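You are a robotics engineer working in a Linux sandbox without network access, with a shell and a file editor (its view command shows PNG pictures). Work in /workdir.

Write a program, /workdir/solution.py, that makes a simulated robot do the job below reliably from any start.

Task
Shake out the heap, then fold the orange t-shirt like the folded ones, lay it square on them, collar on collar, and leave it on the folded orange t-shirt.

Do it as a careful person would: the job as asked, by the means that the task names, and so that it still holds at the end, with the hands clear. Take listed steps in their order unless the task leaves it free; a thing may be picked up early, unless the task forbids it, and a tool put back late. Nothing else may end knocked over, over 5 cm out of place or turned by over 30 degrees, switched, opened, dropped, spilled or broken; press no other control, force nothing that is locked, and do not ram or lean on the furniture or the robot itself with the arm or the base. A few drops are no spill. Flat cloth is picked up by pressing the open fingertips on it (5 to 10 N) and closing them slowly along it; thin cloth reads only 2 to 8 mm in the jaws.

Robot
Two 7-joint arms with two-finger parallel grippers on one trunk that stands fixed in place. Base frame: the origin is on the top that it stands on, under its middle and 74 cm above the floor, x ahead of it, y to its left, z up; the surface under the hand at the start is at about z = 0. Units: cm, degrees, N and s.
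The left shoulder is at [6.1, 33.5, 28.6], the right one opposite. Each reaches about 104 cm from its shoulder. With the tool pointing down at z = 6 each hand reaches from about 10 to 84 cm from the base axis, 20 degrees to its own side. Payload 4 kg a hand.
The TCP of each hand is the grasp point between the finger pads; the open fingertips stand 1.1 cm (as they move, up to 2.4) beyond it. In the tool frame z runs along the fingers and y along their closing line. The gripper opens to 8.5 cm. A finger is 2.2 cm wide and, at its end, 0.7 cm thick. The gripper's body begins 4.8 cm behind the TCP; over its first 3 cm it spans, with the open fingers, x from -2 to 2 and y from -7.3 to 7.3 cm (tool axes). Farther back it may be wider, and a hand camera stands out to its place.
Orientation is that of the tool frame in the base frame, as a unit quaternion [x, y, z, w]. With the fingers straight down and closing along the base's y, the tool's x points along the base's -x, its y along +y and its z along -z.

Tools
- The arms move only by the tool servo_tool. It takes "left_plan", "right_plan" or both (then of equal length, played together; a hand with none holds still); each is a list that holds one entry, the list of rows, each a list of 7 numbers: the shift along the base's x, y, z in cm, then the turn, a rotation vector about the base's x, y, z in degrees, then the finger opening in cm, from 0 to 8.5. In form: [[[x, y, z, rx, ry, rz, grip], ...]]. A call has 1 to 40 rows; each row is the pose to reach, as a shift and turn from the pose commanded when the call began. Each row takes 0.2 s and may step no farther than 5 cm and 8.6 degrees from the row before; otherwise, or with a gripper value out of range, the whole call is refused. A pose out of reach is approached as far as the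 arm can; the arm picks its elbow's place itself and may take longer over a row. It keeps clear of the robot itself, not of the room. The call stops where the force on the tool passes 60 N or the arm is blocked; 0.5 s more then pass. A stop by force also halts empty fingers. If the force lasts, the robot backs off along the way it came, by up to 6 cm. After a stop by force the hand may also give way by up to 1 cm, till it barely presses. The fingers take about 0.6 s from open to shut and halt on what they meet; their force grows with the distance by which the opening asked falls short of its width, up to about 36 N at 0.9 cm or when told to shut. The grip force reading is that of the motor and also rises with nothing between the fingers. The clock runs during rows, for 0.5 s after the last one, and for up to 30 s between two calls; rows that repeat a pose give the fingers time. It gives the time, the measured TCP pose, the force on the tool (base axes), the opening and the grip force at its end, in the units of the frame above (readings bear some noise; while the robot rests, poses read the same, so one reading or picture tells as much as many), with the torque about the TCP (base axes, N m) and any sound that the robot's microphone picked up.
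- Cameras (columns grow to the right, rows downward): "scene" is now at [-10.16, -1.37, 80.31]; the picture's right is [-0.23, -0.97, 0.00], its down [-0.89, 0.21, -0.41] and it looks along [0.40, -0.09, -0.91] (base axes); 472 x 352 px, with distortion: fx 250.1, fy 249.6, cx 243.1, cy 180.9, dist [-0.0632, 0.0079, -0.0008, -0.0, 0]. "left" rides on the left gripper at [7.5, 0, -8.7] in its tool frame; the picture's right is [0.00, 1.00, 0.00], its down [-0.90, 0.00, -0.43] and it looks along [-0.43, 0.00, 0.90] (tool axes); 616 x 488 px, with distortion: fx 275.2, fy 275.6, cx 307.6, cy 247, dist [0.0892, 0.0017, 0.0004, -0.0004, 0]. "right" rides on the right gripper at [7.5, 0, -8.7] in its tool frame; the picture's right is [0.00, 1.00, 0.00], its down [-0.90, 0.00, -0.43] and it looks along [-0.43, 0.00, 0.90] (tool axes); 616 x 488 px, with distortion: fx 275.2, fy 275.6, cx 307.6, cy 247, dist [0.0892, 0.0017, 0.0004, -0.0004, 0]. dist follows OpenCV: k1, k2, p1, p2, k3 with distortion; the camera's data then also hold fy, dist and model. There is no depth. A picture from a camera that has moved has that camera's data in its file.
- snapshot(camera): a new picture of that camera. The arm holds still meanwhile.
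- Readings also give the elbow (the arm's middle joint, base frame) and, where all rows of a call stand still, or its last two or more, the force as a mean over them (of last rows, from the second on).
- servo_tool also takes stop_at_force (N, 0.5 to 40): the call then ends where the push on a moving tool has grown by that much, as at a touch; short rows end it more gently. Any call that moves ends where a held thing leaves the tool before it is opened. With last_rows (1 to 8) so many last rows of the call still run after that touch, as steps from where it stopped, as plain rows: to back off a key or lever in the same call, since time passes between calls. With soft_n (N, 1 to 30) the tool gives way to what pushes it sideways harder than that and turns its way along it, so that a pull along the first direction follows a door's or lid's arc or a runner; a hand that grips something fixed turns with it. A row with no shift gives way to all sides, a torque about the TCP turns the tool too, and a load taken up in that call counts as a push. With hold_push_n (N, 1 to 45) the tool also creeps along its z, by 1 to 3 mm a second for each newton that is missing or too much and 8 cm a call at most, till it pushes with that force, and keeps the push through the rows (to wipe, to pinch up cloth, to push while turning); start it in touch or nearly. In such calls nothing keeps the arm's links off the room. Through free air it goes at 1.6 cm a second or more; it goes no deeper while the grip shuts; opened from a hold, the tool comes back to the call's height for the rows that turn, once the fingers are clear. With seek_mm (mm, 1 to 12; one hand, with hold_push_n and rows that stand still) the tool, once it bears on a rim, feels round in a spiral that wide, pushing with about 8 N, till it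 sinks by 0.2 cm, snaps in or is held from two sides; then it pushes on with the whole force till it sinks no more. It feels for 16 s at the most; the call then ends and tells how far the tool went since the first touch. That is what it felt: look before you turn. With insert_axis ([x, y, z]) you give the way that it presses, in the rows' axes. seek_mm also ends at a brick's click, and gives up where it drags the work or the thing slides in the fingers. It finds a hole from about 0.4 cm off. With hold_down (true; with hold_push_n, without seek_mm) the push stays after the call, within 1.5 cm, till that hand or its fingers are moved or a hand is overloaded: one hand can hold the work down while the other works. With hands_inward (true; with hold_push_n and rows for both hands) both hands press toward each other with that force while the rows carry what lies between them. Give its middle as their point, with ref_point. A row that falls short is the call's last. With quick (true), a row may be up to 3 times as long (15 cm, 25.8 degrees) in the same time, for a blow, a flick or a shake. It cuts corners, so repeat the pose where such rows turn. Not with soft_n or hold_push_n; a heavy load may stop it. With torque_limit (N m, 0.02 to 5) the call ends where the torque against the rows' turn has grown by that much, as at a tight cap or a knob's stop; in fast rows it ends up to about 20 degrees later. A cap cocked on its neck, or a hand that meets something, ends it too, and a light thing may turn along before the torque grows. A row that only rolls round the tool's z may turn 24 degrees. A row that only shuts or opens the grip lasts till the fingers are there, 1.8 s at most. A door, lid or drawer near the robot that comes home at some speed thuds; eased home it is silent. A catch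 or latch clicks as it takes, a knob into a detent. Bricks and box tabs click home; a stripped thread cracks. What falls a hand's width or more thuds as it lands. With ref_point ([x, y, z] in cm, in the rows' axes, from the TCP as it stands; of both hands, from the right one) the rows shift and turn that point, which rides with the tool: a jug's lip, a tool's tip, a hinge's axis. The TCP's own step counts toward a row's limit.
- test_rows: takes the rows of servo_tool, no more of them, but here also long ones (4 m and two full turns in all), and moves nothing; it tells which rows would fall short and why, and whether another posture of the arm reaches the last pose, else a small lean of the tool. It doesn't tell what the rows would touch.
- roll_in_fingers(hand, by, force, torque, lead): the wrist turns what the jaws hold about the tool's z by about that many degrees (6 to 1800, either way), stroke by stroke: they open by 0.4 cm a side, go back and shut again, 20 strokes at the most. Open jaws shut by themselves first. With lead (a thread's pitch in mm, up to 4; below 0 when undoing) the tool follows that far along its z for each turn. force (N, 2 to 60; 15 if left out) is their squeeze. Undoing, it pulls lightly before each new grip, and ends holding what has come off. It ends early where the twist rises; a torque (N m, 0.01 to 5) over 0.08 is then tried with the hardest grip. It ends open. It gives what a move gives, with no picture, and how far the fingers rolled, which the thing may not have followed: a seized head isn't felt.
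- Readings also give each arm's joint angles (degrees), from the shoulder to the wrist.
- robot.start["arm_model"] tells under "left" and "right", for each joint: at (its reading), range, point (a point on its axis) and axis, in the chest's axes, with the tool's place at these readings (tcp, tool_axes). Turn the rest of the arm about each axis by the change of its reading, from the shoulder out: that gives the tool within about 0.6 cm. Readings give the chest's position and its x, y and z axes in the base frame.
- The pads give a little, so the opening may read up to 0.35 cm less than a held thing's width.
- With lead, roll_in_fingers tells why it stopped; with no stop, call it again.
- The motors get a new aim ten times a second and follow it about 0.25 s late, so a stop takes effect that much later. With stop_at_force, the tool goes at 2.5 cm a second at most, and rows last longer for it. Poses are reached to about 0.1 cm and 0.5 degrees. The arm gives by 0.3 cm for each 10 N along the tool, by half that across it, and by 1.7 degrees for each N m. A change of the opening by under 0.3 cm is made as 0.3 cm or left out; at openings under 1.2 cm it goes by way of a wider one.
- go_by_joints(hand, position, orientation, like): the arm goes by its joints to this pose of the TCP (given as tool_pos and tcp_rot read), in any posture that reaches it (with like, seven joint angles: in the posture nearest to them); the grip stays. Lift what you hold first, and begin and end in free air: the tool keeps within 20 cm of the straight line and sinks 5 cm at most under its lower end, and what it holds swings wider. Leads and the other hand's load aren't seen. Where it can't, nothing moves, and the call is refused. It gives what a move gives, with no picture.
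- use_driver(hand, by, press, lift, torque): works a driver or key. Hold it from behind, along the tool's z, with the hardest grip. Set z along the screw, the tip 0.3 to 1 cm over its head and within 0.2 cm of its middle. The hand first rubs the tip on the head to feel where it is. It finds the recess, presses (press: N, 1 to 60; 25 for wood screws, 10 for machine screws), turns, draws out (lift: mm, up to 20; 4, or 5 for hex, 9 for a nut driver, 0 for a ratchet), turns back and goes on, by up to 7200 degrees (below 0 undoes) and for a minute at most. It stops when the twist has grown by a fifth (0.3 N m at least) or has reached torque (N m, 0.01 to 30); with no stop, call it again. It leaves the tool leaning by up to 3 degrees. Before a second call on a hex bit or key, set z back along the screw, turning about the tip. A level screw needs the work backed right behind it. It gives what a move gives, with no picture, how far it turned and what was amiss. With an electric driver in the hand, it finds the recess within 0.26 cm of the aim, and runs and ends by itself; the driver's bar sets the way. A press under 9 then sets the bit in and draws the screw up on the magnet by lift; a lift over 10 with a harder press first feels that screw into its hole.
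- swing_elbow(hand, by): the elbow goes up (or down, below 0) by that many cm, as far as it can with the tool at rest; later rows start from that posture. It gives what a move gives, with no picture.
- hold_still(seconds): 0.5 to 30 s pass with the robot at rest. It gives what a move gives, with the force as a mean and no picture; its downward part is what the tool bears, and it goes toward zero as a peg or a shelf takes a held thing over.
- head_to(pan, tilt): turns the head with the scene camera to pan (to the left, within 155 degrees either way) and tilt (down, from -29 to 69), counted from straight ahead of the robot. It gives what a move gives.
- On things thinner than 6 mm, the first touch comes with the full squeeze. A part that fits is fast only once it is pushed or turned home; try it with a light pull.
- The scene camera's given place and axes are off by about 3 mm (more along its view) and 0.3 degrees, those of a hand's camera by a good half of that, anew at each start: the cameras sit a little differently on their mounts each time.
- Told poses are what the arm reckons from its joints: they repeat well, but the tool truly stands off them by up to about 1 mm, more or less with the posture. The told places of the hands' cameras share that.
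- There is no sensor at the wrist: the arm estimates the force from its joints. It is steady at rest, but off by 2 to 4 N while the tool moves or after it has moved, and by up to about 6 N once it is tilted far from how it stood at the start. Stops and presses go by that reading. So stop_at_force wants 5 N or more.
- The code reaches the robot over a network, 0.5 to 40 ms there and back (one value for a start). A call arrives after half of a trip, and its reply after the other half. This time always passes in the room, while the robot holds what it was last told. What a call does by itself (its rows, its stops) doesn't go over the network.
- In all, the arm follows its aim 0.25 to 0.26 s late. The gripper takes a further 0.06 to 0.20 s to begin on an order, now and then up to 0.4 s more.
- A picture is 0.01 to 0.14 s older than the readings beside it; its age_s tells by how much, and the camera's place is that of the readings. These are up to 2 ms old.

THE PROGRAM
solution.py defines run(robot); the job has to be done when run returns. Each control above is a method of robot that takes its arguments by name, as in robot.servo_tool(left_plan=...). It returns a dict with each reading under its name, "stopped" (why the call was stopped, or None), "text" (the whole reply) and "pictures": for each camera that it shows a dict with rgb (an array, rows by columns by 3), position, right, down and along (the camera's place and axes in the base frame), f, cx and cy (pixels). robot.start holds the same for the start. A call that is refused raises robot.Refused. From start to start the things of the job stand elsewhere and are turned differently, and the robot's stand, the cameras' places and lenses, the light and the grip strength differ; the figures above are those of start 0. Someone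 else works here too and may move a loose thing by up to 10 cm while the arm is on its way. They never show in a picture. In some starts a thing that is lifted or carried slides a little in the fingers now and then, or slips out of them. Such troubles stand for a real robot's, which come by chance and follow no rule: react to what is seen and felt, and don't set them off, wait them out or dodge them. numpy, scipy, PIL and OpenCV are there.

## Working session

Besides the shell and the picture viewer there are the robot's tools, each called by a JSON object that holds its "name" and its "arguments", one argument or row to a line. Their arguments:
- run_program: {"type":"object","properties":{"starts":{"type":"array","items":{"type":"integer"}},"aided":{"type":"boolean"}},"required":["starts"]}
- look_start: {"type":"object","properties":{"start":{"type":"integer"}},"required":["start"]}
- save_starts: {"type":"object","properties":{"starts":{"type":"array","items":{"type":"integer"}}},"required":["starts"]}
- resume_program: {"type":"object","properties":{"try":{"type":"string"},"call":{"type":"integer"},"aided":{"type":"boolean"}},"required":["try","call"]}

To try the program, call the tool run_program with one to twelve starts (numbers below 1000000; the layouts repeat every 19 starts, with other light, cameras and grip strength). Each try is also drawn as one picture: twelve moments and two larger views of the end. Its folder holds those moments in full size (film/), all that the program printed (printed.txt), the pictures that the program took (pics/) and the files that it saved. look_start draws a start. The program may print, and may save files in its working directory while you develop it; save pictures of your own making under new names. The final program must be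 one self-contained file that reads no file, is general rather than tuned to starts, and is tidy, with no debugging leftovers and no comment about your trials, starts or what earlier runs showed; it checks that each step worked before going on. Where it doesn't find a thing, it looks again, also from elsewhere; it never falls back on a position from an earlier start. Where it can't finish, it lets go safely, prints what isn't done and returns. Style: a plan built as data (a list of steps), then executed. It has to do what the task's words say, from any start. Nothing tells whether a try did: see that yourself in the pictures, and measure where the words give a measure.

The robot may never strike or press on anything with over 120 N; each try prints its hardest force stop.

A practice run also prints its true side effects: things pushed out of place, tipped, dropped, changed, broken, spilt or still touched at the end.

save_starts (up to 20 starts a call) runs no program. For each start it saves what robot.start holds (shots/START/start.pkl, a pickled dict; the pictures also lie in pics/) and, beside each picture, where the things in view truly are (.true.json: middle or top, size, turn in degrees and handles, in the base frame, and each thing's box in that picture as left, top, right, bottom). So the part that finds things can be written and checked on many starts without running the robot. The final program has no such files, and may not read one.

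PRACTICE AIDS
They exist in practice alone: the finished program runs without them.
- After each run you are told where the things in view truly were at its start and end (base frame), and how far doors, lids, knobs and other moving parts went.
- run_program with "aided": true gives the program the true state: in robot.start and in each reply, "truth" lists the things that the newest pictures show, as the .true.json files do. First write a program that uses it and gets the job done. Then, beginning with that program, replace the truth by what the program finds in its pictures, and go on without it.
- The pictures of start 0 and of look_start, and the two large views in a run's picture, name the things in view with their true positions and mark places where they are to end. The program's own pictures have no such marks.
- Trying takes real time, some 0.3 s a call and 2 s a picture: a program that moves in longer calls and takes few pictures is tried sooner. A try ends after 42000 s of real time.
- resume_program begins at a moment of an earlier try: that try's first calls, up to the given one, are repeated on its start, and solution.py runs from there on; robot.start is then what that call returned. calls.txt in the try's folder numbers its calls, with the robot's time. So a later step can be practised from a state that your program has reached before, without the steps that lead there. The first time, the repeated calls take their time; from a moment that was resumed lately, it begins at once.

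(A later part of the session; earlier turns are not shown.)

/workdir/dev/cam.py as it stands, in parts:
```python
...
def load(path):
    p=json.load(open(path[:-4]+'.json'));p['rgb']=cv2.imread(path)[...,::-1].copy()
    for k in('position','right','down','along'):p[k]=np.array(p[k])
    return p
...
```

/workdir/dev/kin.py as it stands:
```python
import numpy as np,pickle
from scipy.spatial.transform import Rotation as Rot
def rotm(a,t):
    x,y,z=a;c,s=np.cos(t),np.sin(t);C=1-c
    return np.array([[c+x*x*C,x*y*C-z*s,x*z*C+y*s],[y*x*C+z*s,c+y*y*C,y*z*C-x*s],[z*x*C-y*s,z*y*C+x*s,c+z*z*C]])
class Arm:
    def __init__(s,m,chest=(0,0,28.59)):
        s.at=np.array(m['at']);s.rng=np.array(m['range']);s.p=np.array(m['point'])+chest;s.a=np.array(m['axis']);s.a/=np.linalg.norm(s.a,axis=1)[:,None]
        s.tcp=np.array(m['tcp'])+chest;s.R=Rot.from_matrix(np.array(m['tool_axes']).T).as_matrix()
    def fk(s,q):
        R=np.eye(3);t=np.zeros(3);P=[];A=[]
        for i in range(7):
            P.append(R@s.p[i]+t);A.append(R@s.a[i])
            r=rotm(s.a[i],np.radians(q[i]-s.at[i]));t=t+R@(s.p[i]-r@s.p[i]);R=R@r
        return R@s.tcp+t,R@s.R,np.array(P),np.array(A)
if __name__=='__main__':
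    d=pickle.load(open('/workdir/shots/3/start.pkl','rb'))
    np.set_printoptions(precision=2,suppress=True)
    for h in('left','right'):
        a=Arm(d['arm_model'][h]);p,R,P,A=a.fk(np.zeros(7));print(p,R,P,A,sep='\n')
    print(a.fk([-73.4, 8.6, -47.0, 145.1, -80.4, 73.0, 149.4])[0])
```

View /workdir/pics/a.png

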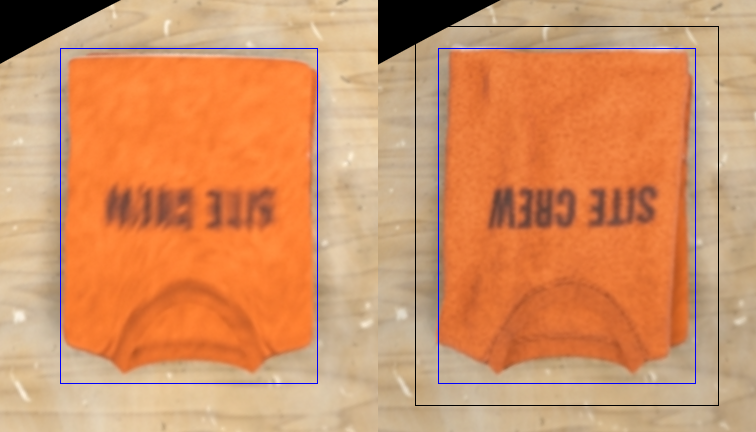

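```bash
cd /workdir; cat dev/sim.py | sed -n 1,400p
```

```text
"""local stand-in for the robot and the cloth"""
import sys,os,pickle,json,time,numpy as np,cv2
sys.path.insert(0,'/workdir/dev')
from scipy.spatial.transform import Rotation as Rot,Slerp
from kin import Arm
from fake import ik
from cloth import *
import cam
HANDS=('left','right')
def tipz(g):return float(np.interp(g,[0,2,4,6,8.5],[2.4,2.33,2.14,1.8,1.1]))
def un(v):return v/np.linalg.norm(v)
def texture():
    s=8;T=np.zeros((2,72*s,80*s,3),np.uint8);T[:]=(238,112,38)
    r=lambda v:int((22-v)*s)
    for k in(1,):
        for a,b in((-17,-22),(-28,-33.5)):T[k,r(a):r(b)]=(205,205,205)
    t=np.zeros((30,190),np.uint8);cv2.putText(t,"SITE CREW",(2,26),0,1.1,255,4);t=cv2.resize(t[:,:np.flatnonzero(t.any(0))[-1]+1],(int(19*s),4*s))
    T[1,r(2):r(2)+4*s,int(30.5*s):int(30.5*s)+t.shape[1]][t>127]=(75,50,45)
    for d in(7.5,9.5):cv2.ellipse(T[1],(40*s,r(19)),(int(d*s),int((d+1)*s)),0,0,180,(200,88,28),2)
    return T
TEX=texture()
def tube(a,b,r,n=10,k=6):
    d=un(b-a);e=un(np.cross(d,[.3,.5,.81]));f=np.cross(d,e);t=np.arange(n)*2*np.pi/n;ring=np.outer(np.cos(t),e)+np.outer(np.sin(t),f)
    L=[(a-d*r,0.01),(a-d*r*.7,.7*r)]+[(a+(b-a)*i/k,r) for i in range(k+1)]+[(b+d*r*.7,.7*r),(b+d*r,.01)]
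    V=np.vstack([c+ring*q for c,q in L]);T=[]
    for i in range(len(L)-1):
        for j in range(n):p,q=i*n+j,i*n+(j+1)%n;T+=[(p,q,p+n),(q,q+n,p+n)]
    return V,np.array(T,np.int64)
def normals(V,T):
    N=np.zeros_like(V);n=np.cross(V[T[:,1]]-V[T[:,0]],V[T[:,2]]-V[T[:,0]])
    for k in range(3):np.add.at(N,T[:,k],n)
    return N/(np.linalg.norm(N,axis=1)[:,None]+1e-9)
class Refused(Exception):pass
class Sim:
    Refused=Refused
    def __init__(s,start=0,seed=0,out=None,heap=True,first=(35,2),**kw):
        s.first=first
        s.rs=np.random.RandomState(seed);s.dropped={};s.e0={};s.out=out;s.no=start%19
        d=pickle.load(open(f'/workdir/shots/{s.no}/start.pkl','rb'));s.d0=d
        tr=json.load(open(f'/workdir/shots/{s.no}/pics/000_scene.true.json'))['things']
        for c in HANDS:tr+=json.load(open(f'/workdir/shots/{s.no}/pics/000_{c}.true.json'))['things']
        f=[t for t in tr if t['name'].startswith('folded') and t['centre'][2]>2][0]
        s.pile=np.array(f['centre'][:2]+[0.]);s.pyaw=np.radians(f['yaw']-90)
        hp=[t for t in tr if 'work' in t['name']];s.heap0=np.array(hp[0]['centre']) if hp else s.pile+[0,63,0]
        s.arm={h:Arm(d['arm_model'][h]) for h in HANDS};s.q={h:np.array(d['arm_model'][h]['at']) for h in HANDS}
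        s.P={};s.R={}
        for h in HANDS:s.P[h],s.R[h]=s.arm[h].fk(s.q[h])[:2]
        s.g={h:8.5 for h in HANDS};s.gc=dict(s.g);s.held={h:None for h in HANDS};s.pan,s.tilt=d['head pan, tilt'];s.t=0;s.active=0;s.film=[];s.tf=0;s.npic=0;s.calls=0;s.notes=[];s.layers=9
        s.c=Cloth(**kw)
        a=s.pyaw*.4;s.tax=np.array([np.cos(a),np.sin(a),0]);s.tay=np.array([-np.sin(a),np.cos(a),0])
        s.tc=s.pile+s.tax*(24-40)+s.tay*(np.linalg.norm((s.heap0-s.pile)[:2])+15-67.5)
        s.boxes();s.asleep=0
        if heap=='odd':s.make_heap()
        elif heap:s.real_heap()
        s.start=s.read();s.start['pictures']={c:s.picture(c) for c in('scene','left','right')};s.start['arm_model']=d['arm_model']
    def boxes(s):
        s.pax=np.array([np.cos(s.pyaw),np.sin(s.pyaw),0]);s.pay=np.array([-s.pax[1],s.pax[0],0])
        s.c.BX=p4([s.tc+[0,0,-3],[40,67.5,3],s.tax,s.pile+s.pax*1.2+[0,0,1],[16.2,13.2,2.2],s.pax])
    def make_heap(s):
        c=s.c;k=s.rs.randint(4);fn=f'/tmp/heap{k}.npy'
        if not os.path.exists(fn):
            rs=np.random.RandomState(k);i=c.near(*[(0,-12),(3,-16),(-4,-8),(8,-20)][k]);c.x[:,:3]=np.c_[c.U-c.U[i],60+rs.rand(c.n)*.1];c.w[i]=0;BX=c.BX;c.BX=p4([[0,0,-3],[99,99,3],[1,0,0]]);dm=c.damp;c.damp=4
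            for _ in range(200):c.step()
            c.tv[i,2]=-40
            for _ in range(120):c.step()
            c.w[i]=1
            for _ in range(80):c.step()
            c.BX=BX;c.damp=dm;np.save(fn,c.x)
        x=np.load(fn);x[:,:2]-=x[:,:2].mean(0);x[:,:3]=Rot.from_euler('z',s.rs.uniform(0,6.28)).apply(x[:,:3]);x[:,:2]+=s.heap0[:2];c.x[:]=x;c.v[:]=0;s.asleep=99
    def real_heap(s):
        c=s.c;k=s.rs.randint(2);fn=f'/tmp/rheap{k}_{s.first[0]}.npy';j=c.near(*s.first)
        if not os.path.exists(fn):
            s.make_heap();BX=c.BX;c.BX=p4([[0,0,-3],[299,299,3],[1,0,0]]);dm=c.damp;c.damp=4;m=c.x[:,:2].mean(0)
            d=un(c.x[j,:2]-m);c.w[j]=0
            for goal,n in((np.r_[c.x[j,:2],14],60),(np.r_[m+d*22,6],80),(np.r_[m+d*25,.4],40)):
                if n==60:
                    for _ in range(150):
                        r=c.x[:,:2]-m;l=np.linalg.norm(r,axis=1);o=(l>10.5);c.v[o,:2]=-r[o]/l[o,None]*25;c.step()
                c.tv[j,:3]=(goal-c.x[j,:3])/(n*.01)
                for _ in range(n):c.step()
            c.w[j]=1
            for _ in range(60):c.step()
            c.BX=BX;c.damp=dm;np.save(fn,c.x)
        x=np.load(fn);x[:,:2]-=x[:,:2].mean(0);x[:,:3]=Rot.from_euler('z',np.arctan2(.5,-.85)-np.arctan2(x[j,1],x[j,0])+s.rs.uniform(-.3,.3)).apply(x[:,:3]);x[:,:2]+=s.heap0[:2]+[6,-3];c.x[:]=x;c.v[:]=0;s.asleep=99
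    # ---- physics
    def caps(s,h):
        p,R,g=s.P[h],s.R[h],s.g[h];L=lambda x,y,z:p+R@[x,y,z];t=tipz(g)
        o=[(L(x,k*(g/2+.45),t-.5),L(x,k*(g/2+.7),-4),.5) for k in(1,-1) for x in(-.6,.6)]
        o+=[(L(0,k*(g/2+1),-4),L(0,k*3,-9),1.6) for k in(1,-1)]
        return o+[(L(0,0,-9),L(0,0,-27),4.2),(L(7.5,-3,-10),L(7.5,3,-10),1.5)]
    def links(s,h):
        P=s.arm[h].fk(s.q[h])[2];b=P[0].copy();b[2]=2
        return[(b,P[1],4.6),(P[1],P[3],4.6),(P[3],P[5],4.0)]
    def floor_at(s,p):
        d=p-s.pile-s.pax*1.2
        if abs(d@s.pax)<16.8 and abs(d@s.pay)<13.8:return 3.7
        return 0.
    def grip(s,h,dt):
        c=s.c;g0=s.g[h];H=s.held[h];R=s.R[h];p=s.P[h]
        lo=0 if H is None else .25
        g=g0+np.clip(max(s.gc[h],lo)-g0,-14*dt,14*dt);s.g[h]=g
        if g>g0+1e-9 and H is not None and g>1.0:c.w[H['i']]=1;s.held[h]=H=None
        if g<g0-1e-9 and H is None and s.t>s.dropped.get(h,-9)+2 and s.gc[h]<2.6 and g0>.5:
            q=(c.x[:,:3]-p)@R;t=tipz(g0);tip=p+R[:,2]*t;low=tip[2]-abs(R[2,1])*g0/2;press=low<s.floor_at(tip)+1.0
            m=(abs(q[:,0])<1.35)&(abs(q[:,1])<g0/2+.4)&(q[:,2]>-3)&(q[:,2]<(t+1.8 if press else t))&(c.w>0)
            if m.any():
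                H=s.held[h]={'i':np.where(m)[0],'q':q[m],'g':g0,'press':press and q[m][:,2].min()>t-2.5};c.w[m]=0
                s.notes.append(f"{s.t:.1f} {h} grips {m.sum()} at "+str(sorted({tuple((np.round(u/4)*4).astype(int).tolist()) for u in c.U[m]})))
        if H is not None:
            q=H['q'].copy();k=max(g,.9)/H['g'] if H['g']>.9 else 1
            if H['press']:q[:,2]+=tipz(g)-tipz(H['g'])-np.maximum(0,H['g']/2-abs(q[:,1]))*np.sqrt(max(0,1-k*k))*.9
            q[:,1]*=k;c.tv[H['i'],:3]=(q@R.T+p-c.x[H['i'],:3])/dt
    def tick(s,dt=.01):
        c=s.c;s.t+=dt
        for h in HANDS:s.grip(h,dt)
        near=any(s.held[h] is not None or np.abs(c.x[:,:3]-s.P[h]).max(1).min()<7 for h in HANDS)
        s.asleep=0 if near or (s.asleep<30 and np.abs(c.v).max()>12) else s.asleep+1
        if s.asleep<30:
            CP=[]
            for h in HANDS:
                k=s.caps(h)
                if s.held[h] is not None or s.P[h][2]<s.floor_at(s.P[h])+3.5:k=k[4:]
                CP+=[(a,b,(r+.35,0,0)) for a,b,r in k+s.lk[h]]
            CP+=[((-1,0,0),(-14,0,80),(3,0,0))]
            c.CP=p4(np.array(CP).reshape(-1,3));c.step(dt);s.active+=dt
        if s.out and s.t>=s.tf and s.asleep<30:s.tf=s.t+s.every;s.film.append(s.view())
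    every=1.0
    def play(s,traj,grips,dur):
        """traj[h]: joints at row ends"""
        s.lk={h:s.links(h) for h in HANDS};T=np.r_[0,np.cumsum(dur)];F={};t=np.arange(0,T[-1]+.5,.01);stop=None
        for h in traj:
            k=[s.arm[h].fk(q)[:2] for q in traj[h]];ts=np.clip(t[:,None]-np.linspace(.15,.35,5),0,T[-1])
            P=np.array([a for a,_ in k]);Q=Rot.from_matrix([b for _,b in k]);tt=ts.mean(1).clip(0,T[-1])
            F[h]=(np.stack([np.interp(ts,T,P[:,j]).mean(1) for j in range(3)],1),Slerp(T,Q)(tt).as_matrix(),np.stack([np.interp(tt,T,np.array(traj[h])[:,j]) for j in range(7)],1))
        for i,ti in enumerate(t):
            for h in traj:
                s.P[h],s.R[h],s.q[h]=F[h][0][i].copy(),F[h][1][i],F[h][2][i]
                tip=s.P[h]+s.R[h][:,2]*tipz(s.g[h]);pen=s.floor_at(tip)-tip[2]+abs(s.R[h][2,1])*s.g[h]/2
                if pen>1.2 and not any('deep' in n for n in s.notes[-2:]):s.notes.append(f'{s.t:.1f} {h} too deep {pen:.1f}')
                if grips and ti>.12:s.gc[h]=grips[h][min(len(dur)-1,np.searchsorted(T,ti-.12)-1)]
            if i%10==0:s.lk={h:s.links(h) for h in HANDS};s.clash()
            s.tick()
            if all(s.held[h] is not None for h in HANDS) and i%5==0:
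                a,b=(s.held[h]['i'] for h in HANDS);c=s.c
                e=(np.linalg.norm(c.x[a,None,:3]-c.x[None,b,:3],axis=2)-np.linalg.norm(c.U[a,None]-c.U[None,b],axis=2)).max()
                key=(id(a),id(b));s.e0.setdefault(key,(e,a,b))
                if e>max(3.5,s.e0[key][0]+2.5):h=HANDS[s.rs.randint(2)];s.drop(h);stop=f'stopped in row 1 ({h} hand): the held thing left the tool';s.notes.append(f'{s.t:.1f} torn out of {h}')
            if s.slip and s.t>s.slip[0]:
                hs=[h for h in HANDS if s.held[h] is not None and s.P[h][2]>12]
                if hs:s.slip.pop(0);s.drop(hs[0]);stop=f'stopped in row 1 ({hs[0]} hand): the held thing left the tool';s.notes.append(f'{s.t:.1f} slipped')
            if stop:
                for _ in range(50):s.tick()
                break
        return stop
    slip=None
    def drop(s,h):s.dropped[h]=s.t;s.c.w[s.held[h]['i']]=1;s.held[h]=None
    def clash(s):
        A={h:s.lk[h]+s.caps(h)[4:] for h in HANDS};pts=lambda k:(np.vstack([np.linspace(a,b,9) for a,b,r in k]),np.repeat([r for a,b,r in k],9))
        (a,ra),(b,rb)=pts(A['left']),pts(A['right']);d=(np.linalg.norm(a[:,None]-b[None],axis=2)-ra[:,None]-rb[None]).min()
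        if d<1 and not any('clash' in n for n in s.notes[-2:]):s.notes.append(f'{s.t:.1f} arms clash {d:.1f}')
        for h in HANDS:
            a,r=pts(A[h][1:]);z=(a[:,2]-r).min()
            if z<0 and not any('table' in n for n in s.notes[-2:]):s.notes.append(f'{s.t:.1f} {h} hits table {z:.1f}')
    # ---- interface
    def read(s,stop=None,text=''):
        o={'time_s':round(s.t,1),'stopped':stop,'text':text,'head pan, tilt':[s.pan,s.tilt],'pictures':{},'chest position':[0,0,28.59],'chest axes':np.eye(3).tolist()}
        for h in HANDS:
            tip=s.P[h]+s.R[h][:,2]*tipz(s.g[h]);pen=s.floor_at(tip)+.3-tip[2]
            o.update({h+'_tool_pos':s.P[h].round(2).tolist(),h+'_tcp_rot':Rot.from_matrix(s.R[h]).as_quat().round(4).tolist(),h+'_contact_force':[0,0,round(max(0,pen)*20,1)],h+'_finger_gap':round(float(s.g[h]),2),h+'_joint angles':s.q[h].round(1).tolist(),h+'_elbow':s.arm[h].fk(s.q[h])[2][3].round(1).tolist()})
        c=s.c;at=lambda *u:c.x[c.near(*u),:3].round(1).tolist()
        o['truth']=[{'name':'orange work t-shirt','own_corners':[at(24,-47),at(-24,-47),at(-36.9,2.9),at(36.9,2.9)],'neck':at(0,16),'lies_open':s.cover()},{'name':'folded orange t-shirt','centre':[*s.pile[:2],2.9],'yaw':90+np.degrees(s.pyaw)}]
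        return o
    def rows(s,kw,check=True):
        traj={};grips={};short={}
        for h in HANDS:
            if kw.get(h+'_plan') is None:continue
            rows=np.array(kw[h+'_plan'][0],float);k=3 if kw.get('quick') else 1
            if check:
                r=np.vstack([np.zeros(7),rows]);Q=Rot.from_rotvec(r[:,3:6],degrees=True)
                if len(rows)>40 or np.linalg.norm(np.diff(r[:,:3],axis=0),axis=1).max()>5*k+1e-6 or np.degrees((Q[1:]*Q[:-1].inv()).magnitude()).max()>8.6*k+1e-6 or rows[:,6].min()<0 or rows[:,6].max()>8.5:raise Refused('bad rows')
            q=s.q[h];traj[h]=[q];grips[h]=rows[:,6]
            for i,row in enumerate(rows):
                p=s.P[h]+row[:3];R=Rot.from_rotvec(row[3:6],degrees=True).as_matrix()@s.R[h];q,t,r=ik(s.arm[h],q,p,R);traj[h].append(q)
                e=np.linalg.norm(t-p)+Rot.from_matrix(R@r.T).magnitude()*10
                if e>.5:short.setdefault(h,[]).append((i+1,round(float(e),1),q.round().astype(int).tolist()))
        return traj,grips,short
    def servo_tool(s,**kw):
        traj,grips,short=s.rows(kw);n=len(next(iter(grips.values())));s.calls+=1
        for h in short:s.notes.append(f'{s.t:.1f} {h} short {max(short[h],key=lambda r:r[1])}')
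        dur=np.max([np.abs(np.diff(traj[h],axis=0)).max(1)/70 for h in traj]+[np.full(n,.2)],axis=0)
        return s.read(s.play(traj,grips,dur))
    def test_rows(s,**kw):
        short=s.rows(kw,False)[2];o=s.read(text='every row is in reach' if not short else 'would fall short '+str(short))
        for h in short:o[h+' hand would fall short']=short[h]
        return o
    def go_by_joints(s,hand,position,orientation,like=None):
        q,t,r=ik(s.arm[hand],s.q[hand] if like is None else like,np.array(position),Rot.from_quat(orientation).as_matrix(),200)
        if np.linalg.norm(t-position)>.5:raise Refused('out of reach')
        s.play({hand:list(np.linspace(s.q[hand],q,11))},None,np.full(10,max(.1,np.abs(q-s.q[hand]).max()/200)));return s.read()
    def wait(s,t):
        s.lk={h:s.links(h) for h in HANDS}
        for _ in range(int(t*100)):s.tick()
    def hold_still(s,seconds):s.wait(seconds);return s.read()
    def head_to(s,pan,tilt):
        if not(-29<=tilt<=69):raise Refused('tilt')
        s.pan,s.tilt=pan,tilt;s.wait(1.3);return s.read()
    def snapshot(s,camera):
        o={'pictures':{},'text':'','stopped':None,'truth':s.read()['truth']};p=o['pictures'][camera]=s.picture(camera);s.wait(.05)
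        if s.out:
            s.npic+=1;n=f'{s.out}/{s.npic:03d}_{camera}';cam.save(n+'.png',p['rgb']);json.dump({k:np.asarray(v).tolist() for k,v in p.items() if k!='rgb'},open(n+'.json','w'))
        return o
    # ---- pictures
    def picture(s,c):
        p={k:v for k,v in s.d0['pictures'][c].items()};H,W=p['rgb'].shape[:2]
        if c=='scene':
            a,t=np.radians([s.pan,s.tilt]);al=np.array([np.cos(a)*np.cos(t),np.sin(a)*np.cos(t),-np.sin(t)]);r=np.array([np.sin(a),-np.cos(a),0]);d=np.cross(al,r)
            p.update(position=np.array([-16,0,87.5])+9*al-2.5*d,right=r,down=d,along=al)
        else:R=s.R[c];p.update(position=s.P[c]+R@[7.5,0,-8.7],right=R[:,1].copy(),down=R@[-.9028,0,-.43],along=R@[-.43,0,.9028])
        q=dict(p);q['position']=p['position']+s.camoff.get(c,0)
        p['rgb']=s.render(q,W,H,c);return p
    camoff={}
    _rays={}
    def render(s,p,W,H,own=None,arms=True):
        key=(W,H,p['f'])
        if key not in s._rays:
            g=np.stack(np.meshgrid(np.arange(W),np.arange(H)),-1).reshape(-1,1,2).astype(float)
            s._rays[key]=cv2.undistortPoints(g,np.array([[p['f'],0,p['cx']],[0,p['fy'],p['cy']],[0,0,1]]),np.array(p['dist'],float))[:,0]
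        xy=s._rays[key];D=xy[:,:1]*p['right']+xy[:,1:]*p['down']+p['along'];o=p['position'];t=np.where(D[:,2]<-1e-3,-o[2]/np.minimum(D[:,2],-1e-3),1e5)
        X=o+D*t[:,None]-s.tc;a,b=X@s.tax,X@s.tay;tab=(abs(a)<40)&(abs(b)<67.5)
        im=np.where(tab[:,None],np.array([214,184,140.])*(1+.04*np.sin(a*1.7+np.sin(b*.1)*3))[:,None],[128,124,118.]);Z=np.where(tab,1/t,1e-5);G=np.zeros((W*H,4));ID=np.zeros(W*H,np.int64)
        Lt=un(np.array([-.5,.3,.8]))
        def draw(V,T,U,id0):
            Q=p4(cam.project(p,V));z=(V-o)@p['along'];Q[:,2]=np.where((z>1)&(Q[:,0]>-9e3),1/np.maximum(z,1),-1);A=p4(U);N=normals(V,T);A[:,2]=abs(N@Lt)*.6+abs(((V-o)*N).sum(1))/np.linalg.norm(V-o,axis=1)*.4
            raster(Q,A,T,len(T),W,H,Z,G,ID,id0)
        c=s.c;draw(c.x[:,:3],c.T,c.U,2)
        U=c.U.copy();U[:,0]=np.clip(U[:,0],-13.75,13.75);U[:,1]=np.maximum(U[:,1],-17.3);k=abs(c.U[:,0])>13.75;U[k,1]=np.minimum(U[k,1],15.4)
        for z,dy in((3.7,0),(2.8,0),(1.9,-.7),(.8,-.7)):draw(s.pile-np.outer(U[:,1]-.85,s.pax)+np.outer(U[:,0]+dy,s.pay)+[0,0,z],c.T,U,2)
        if arms:
            for h in HANDS:
                k=s.caps(h)
                for a,b,r in s.links(h)+[(s.P[h]-s.R[h][:,2]*18,s.P[h]-s.R[h][:,2]*31,4.3)]:V,T=tube(a,b,r);draw(V,T,V[:,:2],4)
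                for a,b,r in k[:6]+[(k[6][0]-s.R[h][:,2]*2,k[6][0]-s.R[h][:,2]*8,3.6)]+([k[7]] if own!=h else []):V,T=tube(a,b,r);draw(V,T,V[:,:2],6)
        m=(ID==2)|(ID==3);im[m]=TEX[3-ID[m],np.clip((22-G[m,1])*8,0,575).astype(int),np.clip((G[m,0]+40)*8,0,639).astype(int)]
        im[(ID==4)|(ID==5)]=(222,214,210);im[ID>5]=(40,38,38);m=ID>0;im[m]*=(.55+.5*G[m,2])[:,None]
        im=im.reshape(H,W,3);Zd=(1/Z).reshape(H,W).clip(0,200).astype(np.float32);im*=(1-.3*np.clip((Zd-cv2.GaussianBlur(np.minimum(Zd,cv2.erode(Zd,np.ones((7,7)))+4),(0,0),2))/1.5,0,1)*(Zd<200))[...,None]
        return np.clip(cv2.GaussianBlur(im,(0,0),.7)+s.rs.randn(H,W,3)*2,0,255).astype(np.uint8)
    def free(s,o,at,f,W,H,arms=True,up=(0,0,1)):
        o=np.array(o,float);al=un(at-o);r=un(np.cross(al,up))
        return s.render(dict(position=o,along=al,right=r,down=np.cross(al,r),f=f,fy=f,cx=W/2,cy=H/2,dist=[0]*5),W,H,arms=arms)
    eye=(150,70,90)
    def view(s):
        at=s.pile+[0,15,25];im=s.free(at+s.eye-[30,0,25],at,430,320,260);cv2.putText(im,f'{s.t:.1f}',(3,14),0,.5,(0,255,0),1);return im
    def topview(s,f=3000,arms=False):return s.free(s.pile+[0,0,400],s.pile+[0,0,0.],f,640,520,arms,s.pax)
    def cover(s):
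        c=s.c
        def area(X):
            im=np.zeros((400,400),np.uint8);P=np.round((X-X.mean(0)+100)*2*16).astype(np.int32)
            for t in P[c.T]:cv2.fillConvexPoly(im,t,1,8,4)
            return im.sum()
        if not hasattr(s,'a0'):s.a0=area(c.U)
        return round(area(c.x[:,:2])/s.a0,2)
    def score(s):
        d=s.c.x[:,:3]-s.pile;a,b=d@s.pax,d@s.pay;n=s.c.near(0,16)
        return f'along {a.min():.1f}..{a.max():.1f} (+-18.2) across {b.min():.1f}..{b.max():.1f} (+-13.8) top {d[:,2].max():.1f} neck {a[n]:.1f},{b[n]:.1f},{d[n,2]:.1f}'
    def sheet(s,name='/workdir/pics/a.png',cols=6,extra=(),n=24):
        f=[s.film[i] for i in np.unique(np.linspace(0,len(s.film)-1,n).astype(int))] if s.film else []
        while len(f)%cols:f.append(f[0]*0)
        rows=[np.hstack(f[i:i+cols]) for i in range(0,len(f),cols)]
        if len(extra):e=np.hstack(extra);rows.append(np.pad(e,((0,0),(0,max(0,320*cols-e.shape[1])),(0,0)))[:,:320*cols])
        cam.save(name,np.vstack(rows))
    def hang(s,pts):
        """put the shirt into both hands: pts[h]=(u,v)"""
        c=s.c;a,b=(np.array(pts[h],float) for h in HANDS);d=un(b-a);n=np.array([-d[1],d[0]]);n*=np.sign(((c.U-a)@n).mean());e=un(s.P['right']-s.P['left'])
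        k=np.linalg.norm(s.P['right']-s.P['left'])/np.linalg.norm(b-a)
        c.x[:,:3]=s.P['left']+np.outer((c.U-a)@d*k,e)+np.outer((c.U-a)@n,[0,0,-1])+s.rs.randn(c.n,3)*.05;c.v[:]=0
        for h in HANDS:
            m=np.where(np.linalg.norm(c.U-pts[h],axis=1)<1.6)[0];c.w[m]=0;s.held[h]={'i':m,'q':(c.x[m,:3]-s.P[h])@s.R[h],'g':.5,'press':False};s.g[h]=.25;s.gc[h]=0
        s.asleep=0
    def place(s,h,p,R,like=(0,20,0,90,0,70,0)):
        s.q[h],s.P[h],s.R[h]=ik(s.arm[h],like,np.array(p,float),R.as_matrix(),300)
if __name__=='__main__':
    t=time.time();s=Sim(8);print(time.time()-t)
    import mont
    mont.mont([s.start['pictures'][c]['rgb'][...,::-1] for c in('scene','left','right')]+[s.d0['pictures'][c]['rgb'][...,::-1] for c in('scene','left','right')],3)
```

```bash
cd /workdir; cat dev/go.py; sed -n 1,40p dev/fake.py; for f in 1_1 2_2 7_1; do echo "=== $f"; grep -A5 '== lay it open' /tmp/b_a/o_$f.txt | cut -c1-200 | head -14; grep -A30 ^RESULT /tmp/b_a/o_$f.txt | grep -v grips | cut -c1-150; done; python3 -c "
import pickle;d=pickle.load(open('/workdir/shots/0/start.pkl','rb'));print(d['arm_model']['left']['range'])"
```

```text
"""python3 dev/go.py START SEED [heap file]: run dev/sol.py on the local stand-in"""
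import sys,os,shutil;sys.path.insert(0,'/workdir/dev')
from sim import *
import sol
st,seed=int(sys.argv[1]),int(sys.argv[2]);kw=eval('dict('+(sys.argv[3] if len(sys.argv)>3 else '')+')');slip=kw.pop('slip',None)
out=f'/tmp/go{st}_{seed}';shutil.rmtree(out,True);os.makedirs(out)
s=Sim(st,seed,out=out,**kw);s.slip=slip
try:sol.run(s)
finally:
    print(f'RESULT {s.score()} t {s.t:.0f} active {s.active:.0f}',*[n[:150] for n in s.notes],sep='\n')
    s.sheet(out+'/sheet.png',cols=8,extra=[s.topview(2400)[100:420]],n=32);im=cv2.imread(out+'/sheet.png');cv2.imwrite(out+'/sheet.png',cv2.resize(im,None,fx=.7,fy=.7,interpolation=cv2.INTER_AREA))
"""kinematics-only stand-in, to check reach before a real run"""
import sys,pickle,numpy as np,re
sys.path.insert(0,'/workdir/dev')
from kin import *
def ik(arm,q,p,R,iters=30):
    q=np.array(q,float)
    t,r,P,A=arm.fk(q);J=np.vstack([np.cross(A,t-P).T,A.T*25]);n=np.linalg.svd(J)[2][-1]
    g=-np.sign(q)*np.maximum(0,abs(q)-(arm.rng[:,1]-20))*.2*np.array([1,1,1,0,1,1,1])
    q=np.clip(q+n*np.clip(n@g,-4,4),arm.rng[:,0],arm.rng[:,1])
    for it in range(iters):
        t,r,P,A=arm.fk(q)
        e=np.r_[p-t,Rot.from_matrix(R@r.T).as_rotvec()*25]
        if np.linalg.norm(e)<.02:break
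        J=np.vstack([np.cross(A,t-P).T,A.T*25])
        w=np.ones(7)
        for k in range(3):
            Jw=J*w;d=np.degrees(w*(Jw.T@np.linalg.solve(Jw@Jw.T+np.eye(6)*1.0,e)))
            d*=min(1,10/np.abs(d).max())
            bad=((q+d<arm.rng[:,0])|(q+d>arm.rng[:,1]))&(w>0)&((np.abs(q-arm.rng[:,0])<1e-6)|(np.abs(q-arm.rng[:,1])<1e-6))
            if not bad.any():break
            w[bad]=0
        q=np.clip(q+d,arm.rng[:,0],arm.rng[:,1])
    t,r,P,A=arm.fk(q)
    return q,t,r
class Fake:
    def __init__(s,q,truth):
        d=pickle.load(open('/workdir/shots/3/start.pkl','rb'));s.arm={h:Arm(d['arm_model'][h]) for h in q};s.q=q;s.t=0;s.truth=truth;s.start=s.read()
    def read(s):
        o={'time_s':round(s.t,1),'stopped':None,'text':'','truth':[s.truth],'pictures':{'left':0,'right':0,'scene':0}}
        for h in s.q:
            t,r,_,_=s.arm[h].fk(s.q[h]);o.update({h+'_tool_pos':t.round(2).tolist(),h+'_tcp_rot':Rot.from_matrix(r).as_quat(),h+'_contact_force':0,h+'_finger_gap':.4,h+'_joint angles':np.round(s.q[h]).tolist()})
        return o
    def servo_tool(s,**k):
        for h in s.q:
            if h+'_plan' in k:
                t0,r0,_,_=s.arm[h].fk(s.q[h]);n=len(k[h+'_plan'][0])
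                for i,row in enumerate(k[h+'_plan'][0]):
                    p=t0+row[:3];R=Rot.from_rotvec(row[3:6],degrees=True).as_matrix()@r0
                    s.q[h],t,r=ik(s.arm[h],s.q[h],p,R)
                    if np.linalg.norm(t-p)>.3:print('SHORT',h,i,p.round(1),np.linalg.norm(t-p).round(1),s.q[h].round())
=== 1_1
== lay it open
[125s sim 107.0] 28 rows stopped in row 1 (left hand): the held thing left the tool 
   l [44.2, 93.9, 28.5] F[0, 0, 0] gap 0.0 q[-46, 54, 66, 61, -87, 87, 40] 
   r [44.4, 23.9, 28.7] F[0, 0, 0] gap 0.25 q[73, 32, 17, 80, 10, 36, -9]
could not lay it open: the shirt slipped out of the fingers
== free the hands
--
== lay it open
[179s sim 152.1] 29 rows stopped in row 1 (right hand): the held thing left the tool 
   l [47.2, 93.0, 31.2] F[0, 0, 0] gap 0.25 q[-49, 48, 51, 59, -78, 80, 40] 
   r [47.5, 24.8, 31.4] F[0, 0, 0] gap 0.0 q[43, 37, -36, 73, 57, 51, -38]
could not lay it open: the shirt slipped out of the fingers
== free the hands
--
RESULT along -15.9..18.5 (+-18.2) across -12.9..13.6 (+-13.8) top 5.8 neck -13.9,-1.0,3.8 t 254 active 203
106.5 torn out of left
151.6 torn out of right
=== 2_2
== lay it open
[93s sim 79.7] 27 rows stopped in row 1 (left hand): the held thing left the tool 
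   l [53.4, 79.8, 36.9] F[0, 0, 0] gap 0.0 q[-37, 47, 64, 58, -85, 99, 28] 
   r [53.6, 12.5, 37.2] F[0, 0, 0] gap 0.25 q[55, 23, 6, 80, 22, 41, -16]
could not lay it open: the shirt slipped out of the fingers
== free the hands
--
== lay it open
[153s sim 126.6] 27 rows stopped in row 1 (right hand): the held thing left the tool 
   l [49.4, 79.3, 33.2] F[0, 0, 0] gap 0.25 q[-37, 46, 63, 63, -78, 99, 29] 
   r [49.5, 13.1, 33.7] F[0, 0, 0] gap 0.0 q[40, 23, -20, 86, 38, 42, -28]
could not lay it open: the shirt slipped out of the fingers
== free the hands
--
RESULT along -16.6..17.9 (+-18.2) across -13.8..14.0 (+-13.8) top 5.7 neck -14.8,-1.2,3.8 t 226 active 174
79.2 torn out of left
126.1 torn out of right
=== 7_1
== lay it open
[87s sim 76.7] 27 rows stopped in row 1 (right hand): the held thing left the tool 
   l [55.8, 67.6, 66.1] F[0, 0, 0] gap 0.25 q[-18, 21, 69, 59, -83, 87, 41] 
   r [56.0, 1.8, 66.3] F[0, 0, 0] gap 0.0 q[57, 8, 14, 62, 23, 54, -22]
could not lay it open: the shirt slipped out of the fingers
== free the hands
--
== lay it open
[208s sim 166.3] 27 rows  
   l [20.3, 85.3, 6.9] F[0, 0, 0] gap 0.25 q[-58, 68, 58, 61, -54, 96, 27] 
   r [20.3, 15.9, 8.1] F[0, 0, 0] gap 0.25 q[55, 37, -27, 113, 53, 20, -48]
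== take it by its middle
[210s sim 168.4] 8 rows  
RESULT along -16.0..17.5 (+-18.2) across -12.4..13.8 (+-13.8) top 6.0 neck -14.2,-0.7,3.8 t 221 active 170
76.2 torn out of right
98.1 torn out of right
120.1 torn out of left
[[-175.0, 175.0], [-126.0, 126.0], [-175.0, 175.0], [2.0, 145.0], [-175.0, 175.0], [-117.0, 117.0], [-175.0, 175.0]]
```

```bash
cd /workdir; grep -v "snap\|^fits" runs/012_start32/printed.txt | sed -n 1,128p | cut -c1-210
```

```text
== free the hands
[24s sim 8.8] joints  
   l [38.3, 46.9, 45.1] F[-1.5, 0.5, -0.3] gap 8.51 q[-1, -2, 24, 83, -2, 89, 14] 
   r [37.5, 3.2, 36.6] F[-0.1, -0.1, 0.1] gap 8.51 q[51, 23, 4, 67, -2, 90, 132]
[44s sim 15.5] joints  
   l [38.3, 46.9, 45.1] F[-1.6, 0.3, -0.1] gap 8.51 q[-1, -2, 24, 83, -2, 89, 14] 
   r [38.3, -46.9, 45.1] F[-1.3, 1.7, -0.6] gap 8.51 q[-13, -2, 12, 83, -2, 89, 15]
== find the pile
pile [44.25, -3.1, 3.7] -7.1 0.94
[56s sim 19.3] 5 rows  
   l [38.3, 46.9, 45.1] F[-1.7, 0.6, -0.6] gap 8.51 q[-1, -2, 24, 83, -2, 89, 14] 
   r [37.8, -5.1, 48.2] F[-4.5, 2.0, -2.9] gap 8.51 q[24, 11, -27, 64, 10, 97, -29]
pile [44.5, -3.13, 3.7] -7.1 0.93 0.25
== take the shirt by its edge
[73s sim 23.3] 5 rows  
   l [20.7, 59.8, 45.1] F[-1.3, -1.3, -0.2] gap 8.51 q[-13, -11, 42, 88, 3, 91, 28] 
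   r [42.0, -41.9, 42.0] F[-2.7, 0.5, -2.0] gap 8.51 q[-9, -8, 10, 97, -6, 70, 1]
edge [27.26, 61.95, 0.0] [17.2, 71.3, 0.0]
[79s sim 25.1] 2 rows  
   l [17.2, 63.6, 36.1] F[-0.5, -0.6, 0.1] gap 8.51 q[-16, -9, 52, 102, 1, 75, 37] 
   r [42.0, -42.0, 42.0] F[-2.5, 1.6, -2.3] gap 8.51 q[-9, -8, 10, 97, -6, 70, 2]
edge [27.41, 61.36, 0.0] [17.26, 71.2, 0.0]
[102s sim 27.4] 8 rows  
   l [17.3, 71.2, 2.5] F[-1.8, -0.6, 7.7] gap 4.6 q[-46, 44, 41, 117, -48, 38, 46] 
   r [42.0, -42.0, 42.0] F[-2.5, 1.7, -2.7] gap 8.51 q[-9, -8, 10, 97, -6, 70, 2]
push {'left': 7.6000000000000005}
[156s sim 29.3] 3 rows  
   l [17.2, 71.2, 2.8] F[0.0, -0.3, 4.1] gap 0.48 q[-45, 44, 41, 117, -48, 38, 45] 
   r [42.0, -42.0, 42.0] F[-2.5, 1.7, -2.7] gap 8.51 q[-9, -8, 10, 97, -6, 70, 2]
== take it by both sleeves
[303s sim 34.1] 20 rows  
   l [48.8, 22.6, 94.9] F[-1.5, -1.2, -1.3] gap 0.44 q[42, -9, 17, 44, 14, 55, -5] 
   r [65.7, 3.7, 27.0] F[-0.2, 3.4, -4.2] gap 8.51 q[3, 58, -6, 71, -83, 77, -52]
tip [53.22, 16.53, 16.0]
[377s sim 36.5] 1 rows  
   l [48.7, 22.7, 95.0] F[-3.5, -0.9, -1.3] gap 0.44 q[42, -9, 17, 46, 14, 54, -6] 
   r [65.7, 3.7, 22.0] F[-1.5, 4.3, -2.7] gap 8.51 q[3, 62, -5, 72, -84, 77, -47]
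[441s sim 38.5] 2 rows  
   l [48.7, 22.7, 95.0] F[-3.4, -1.1, -1.3] gap 0.44 q[42, -9, 17, 46, 14, 54, -6] 
   r [51.0, 3.7, 22.0] F[0.6, 4.2, -4.6] gap 8.51 q[2, 51, -8, 105, -91, 73, -24]
tip [57.23, 21.71, 17.4]
tip [57.12, 21.64, 16.47]
[598s sim 44.2] 10 rows  
   l [48.7, 22.7, 95.0] F[-3.4, -0.5, -1.3] gap 0.44 q[42, -9, 17, 46, 14, 54, -6] 
   r [57.1, 21.9, 17.8] F[0.1, 5.6, -3.4] gap 0.07 q[17, 69, -15, 78, -102, 66, -28]
[641s sim 45.8] 5 rows  
   l [48.7, 22.7, 95.0] F[-3.2, -0.6, -1.9] gap 0.44 q[42, -9, 17, 46, 14, 54, -6] 
   r [65.7, 3.6, 21.9] F[-2.2, 3.4, -4.4] gap 8.51 q[3, 62, -5, 71, -84, 77, -47]
tip [54.84, 21.02, 16.0]
[726s sim 48.1] 1 rows  
   l [48.7, 22.7, 95.0] F[-3.2, -0.8, -2.0] gap 0.44 q[42, -9, 17, 46, 14, 54, -6] 
   r [65.7, 3.6, 22.0] F[-1.8, 4.2, -4.5] gap 8.51 q[3, 62, -5, 72, -84, 77, -47]
[786s sim 49.4] 2 rows  
   l [48.6, 22.7, 95.0] F[-3.2, -0.5, -2.1] gap 0.44 q[42, -9, 17, 46, 14, 54, -6] 
   r [51.7, 5.8, 22.0] F[-0.1, 5.3, -3.6] gap 8.51 q[5, 52, -8, 103, -93, 72, -25]
tip [57.13, 19.49, 16.0]
tip [56.2, 15.73, 15.89]
[931s sim 53.0] 9 rows  
   l [48.7, 22.7, 95.0] F[-3.2, -0.4, -1.8] gap 0.44 q[42, -9, 17, 46, 14, 54, -6] 
   r [56.2, 16.0, 17.3] F[-1.1, 3.8, -3.7] gap 0.32 q[12, 66, -13, 86, -100, 70, -25]
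[1080s sim 56.2] 13 rows  
   l [49.4, 41.9, 73.2] F[-1.5, -0.8, -1.7] gap 0.44 q[71, -10, 87, 46, -18, 89, -10] 
   r [49.4, -33.9, 73.3] F[-1.7, 1.1, -1.7] gap 0.28 q[-3, -2, 17, 48, -27, 89, 1]
sag 5.34 75.0
pile [44.25, -3.1, 3.7] -7.1 0.95 0.25
hold {'left': array([35.  ,  4.25]), 'right': array([-21. , -45.5])} 0.86
[1336s sim 62.0] 23 rows  
   l [18.0, 78.2, 9.9] F[0.8, -2.3, 0.6] gap 0.44 q[81, -52, 143, 79, 23, 77, -18] 
   r [17.9, 1.8, 9.9] F[-0.9, 4.5, -0.7] gap 0.28 q[46, 22, -22, 135, 2, 6, -2]
[1518s sim 65.7] 9 rows  
   l [18.0, 78.2, 10.0] F[0.6, -1.7, 1.1] gap 0.44 q[81, -52, 143, 79, 23, 76, -18] 
   r [45.9, 21.3, 25.9] F[-3.3, 0.2, 0.2] gap 4.55 q[48, 47, -14, 46, 11, 77, -5]
corner [44.25, 23.29, 0.0] expected [47.0, 22.79, 0.0] [0.9, -0.44, 0.0]
[1600s sim 67.3] 5 rows  
   l [18.0, 78.2, 9.9] F[0.4, -1.8, 1.1] gap 0.44 q[81, -52, 143, 79, 23, 76, -18] 
   r [44.3, 23.2, 2.5] F[-0.2, 0.3, 6.4] gap 4.6 q[50, 65, -14, 52, 13, 60, 2]
push {'right': 6.2}
[1691s sim 69.0] 3 rows  
   l [18.0, 78.2, 9.9] F[0.6, -1.7, 1.1] gap 0.44 q[81, -52, 143, 79, 23, 76, -18] 
   r [44.1, 23.2, 2.8] F[-2.4, 2.1, 4.5] gap 0.44 q[50, 64, -14, 53, 13, 60, 2]
[1852s sim 73.3] 16 rows  
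   l [49.4, 34.7, 73.3] F[-2.1, -1.6, -0.2] gap 0.44 q[65, 11, 121, 48, -59, 102, 13] 
   r [49.5, -26.9, 73.2] F[-0.9, 2.9, -2.0] gap 0.39 q[11, -3, 12, 49, -13, 84, 2]
sag 9.45 60.72
[1898s sim 74.5] 3 rows  
   l [49.5, 36.8, 73.3] F[-2.1, -2.0, -0.6] gap 0.44 q[59, 8, 113, 46, -56, 102, 10] 
   r [49.5, -28.8, 73.2] F[-2.0, 3.2, -1.5] gap 0.39 q[9, -3, 14, 49, -16, 85, 2]
sag 4.1 64.64
pile [43.75, -3.04, 3.7] -7.1 0.83 0.75
hold {'left': array([32.5,  8. ]), 'right': array([-34.,   5.])} 0.9
== shake it out
[2072s sim 78.6] 15 rows  
   l [49.4, 36.8, 73.3] F[-2.3, -0.8, 0.0] gap 0.44 q[61, 7, 112, 46, -53, 100, 8] 
   r [49.6, -28.8, 73.2] F[-3.4, 4.7, -5.2] gap 0.39 q[8, -3, 14, 49, -17, 85, 2]
== lay it open
[2310s sim 85.6] 26 rows  
   l [20.3, 73.9, 7.0] F[-0.3, -0.2, 1.3] gap 0.39 q[-42, 63, 69, 91, -56, 89, 44] 
   r [20.4, 7.9, 6.9] F[-2.3, 2.2, -2.4] gap 0.39 q[64, 30, -7, 128, 41, 3, -40]
== take it by its middle
[2362s sim 89.6] 8 rows  
   l [20.2, 73.8, 21.9] F[-1.3, -1.0, 0.0] gap 4.49 q[-41, 50, 74, 82, -45, 103, 36] 
   r [20.3, 7.9, 21.9] F[-1.5, 2.6, -0.8] gap 4.49 q[32, 16, -44, 115, 19, 34, -18]
[2374s sim 93.9] joints  
   l [44.6, 62.6, 24.0] F[-0.6, -0.5, 0.1] gap 4.49 q[-14, 30, 38, 84, -19, 72, -36] 
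   r [20.3, 7.9, 21.9] F[-1.6, 2.5, -0.9] gap 4.49 q[32, 16, -44, 115, 19, 34, -18]
[2383s sim 97.7] joints  
   l [44.6, 62.6, 24.0] F[-0.5, -0.6, 0.5] gap 4.49 q[-14, 30, 38, 84, -19, 72, -36] 
   r [42.6, 18.6, 24.0] F[-4.0, 0.4, -0.3] gap 4.49 q[48, 49, -19, 46, 14, 85, 28]
middle left [35.15, 60.77, 0.0] 0.89
middle right [36.1, 18.4, 0.0] 0.78
[2405s sim 99.7] 5 rows  
   l [35.2, 60.8, 2.4] F[-1.5, -2.6, 11.4] gap 4.53 q[-25, 41, 27, 116, -35, 31, -14] 
   r [36.2, 18.5, 2.4] F[-3.8, 0.8, 7.4] gap 4.49 q[51, 57, -17, 72, 18, 54, 20]
push {'left': 10.9, 'right': 7.7}
[2454s sim 101.4] 3 rows  
   l [35.2, 60.8, 2.7] F[-0.9, 0.1, 7.3] gap 0.53 q[-25, 40, 27, 116, -35, 32, -14] 
   r [36.1, 18.4, 2.7] F[-1.9, 2.6, 2.5] gap 0.32 q[51, 57, -17, 72, 18, 54, 20]
== lay it down doubled
TEST left hand would fall short: row 8 (row 8: joint 6 at its end (1 is at the shoulder); short by 1.7 cm and 1.0 degrees; another posture of the arm reaches the last pose)
right hand would fall short: row 24 (row 24: joint 6 at its end (1 is at the shoulder); short by 1.3 cm and 1.0 degrees; another posture of the arm reaches the last pose)
[2579s sim 105.9] 39 rows  
   l [31.7, 61.2, 45.9] F[-0.9, -0.4, -0.4] gap 0.53 q[-75, 24, -35, 54, 0, 117, -50] 
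   r [31.7, 17.9, 46.9] F[-0.1, 2.2, -3.6] gap 0.32 q[46, 28, -26, 45, 5, 92, 23]
could not lay it down doubled: a hand did not get to its place
== free the hands
[2633s sim 108.3] 5 rows  
   l [31.6, 61.2, 45.9] F[-1.5, 0.0, -0.4] gap 0.48 q[-75, 24, -35, 54, 0, 117, -50] 
   r [31.6, 18.0, 46.9] F[-0.6, 2.1, -2.0] gap 8.49 q[46, 28, -26, 46, 5, 91, 23]
```

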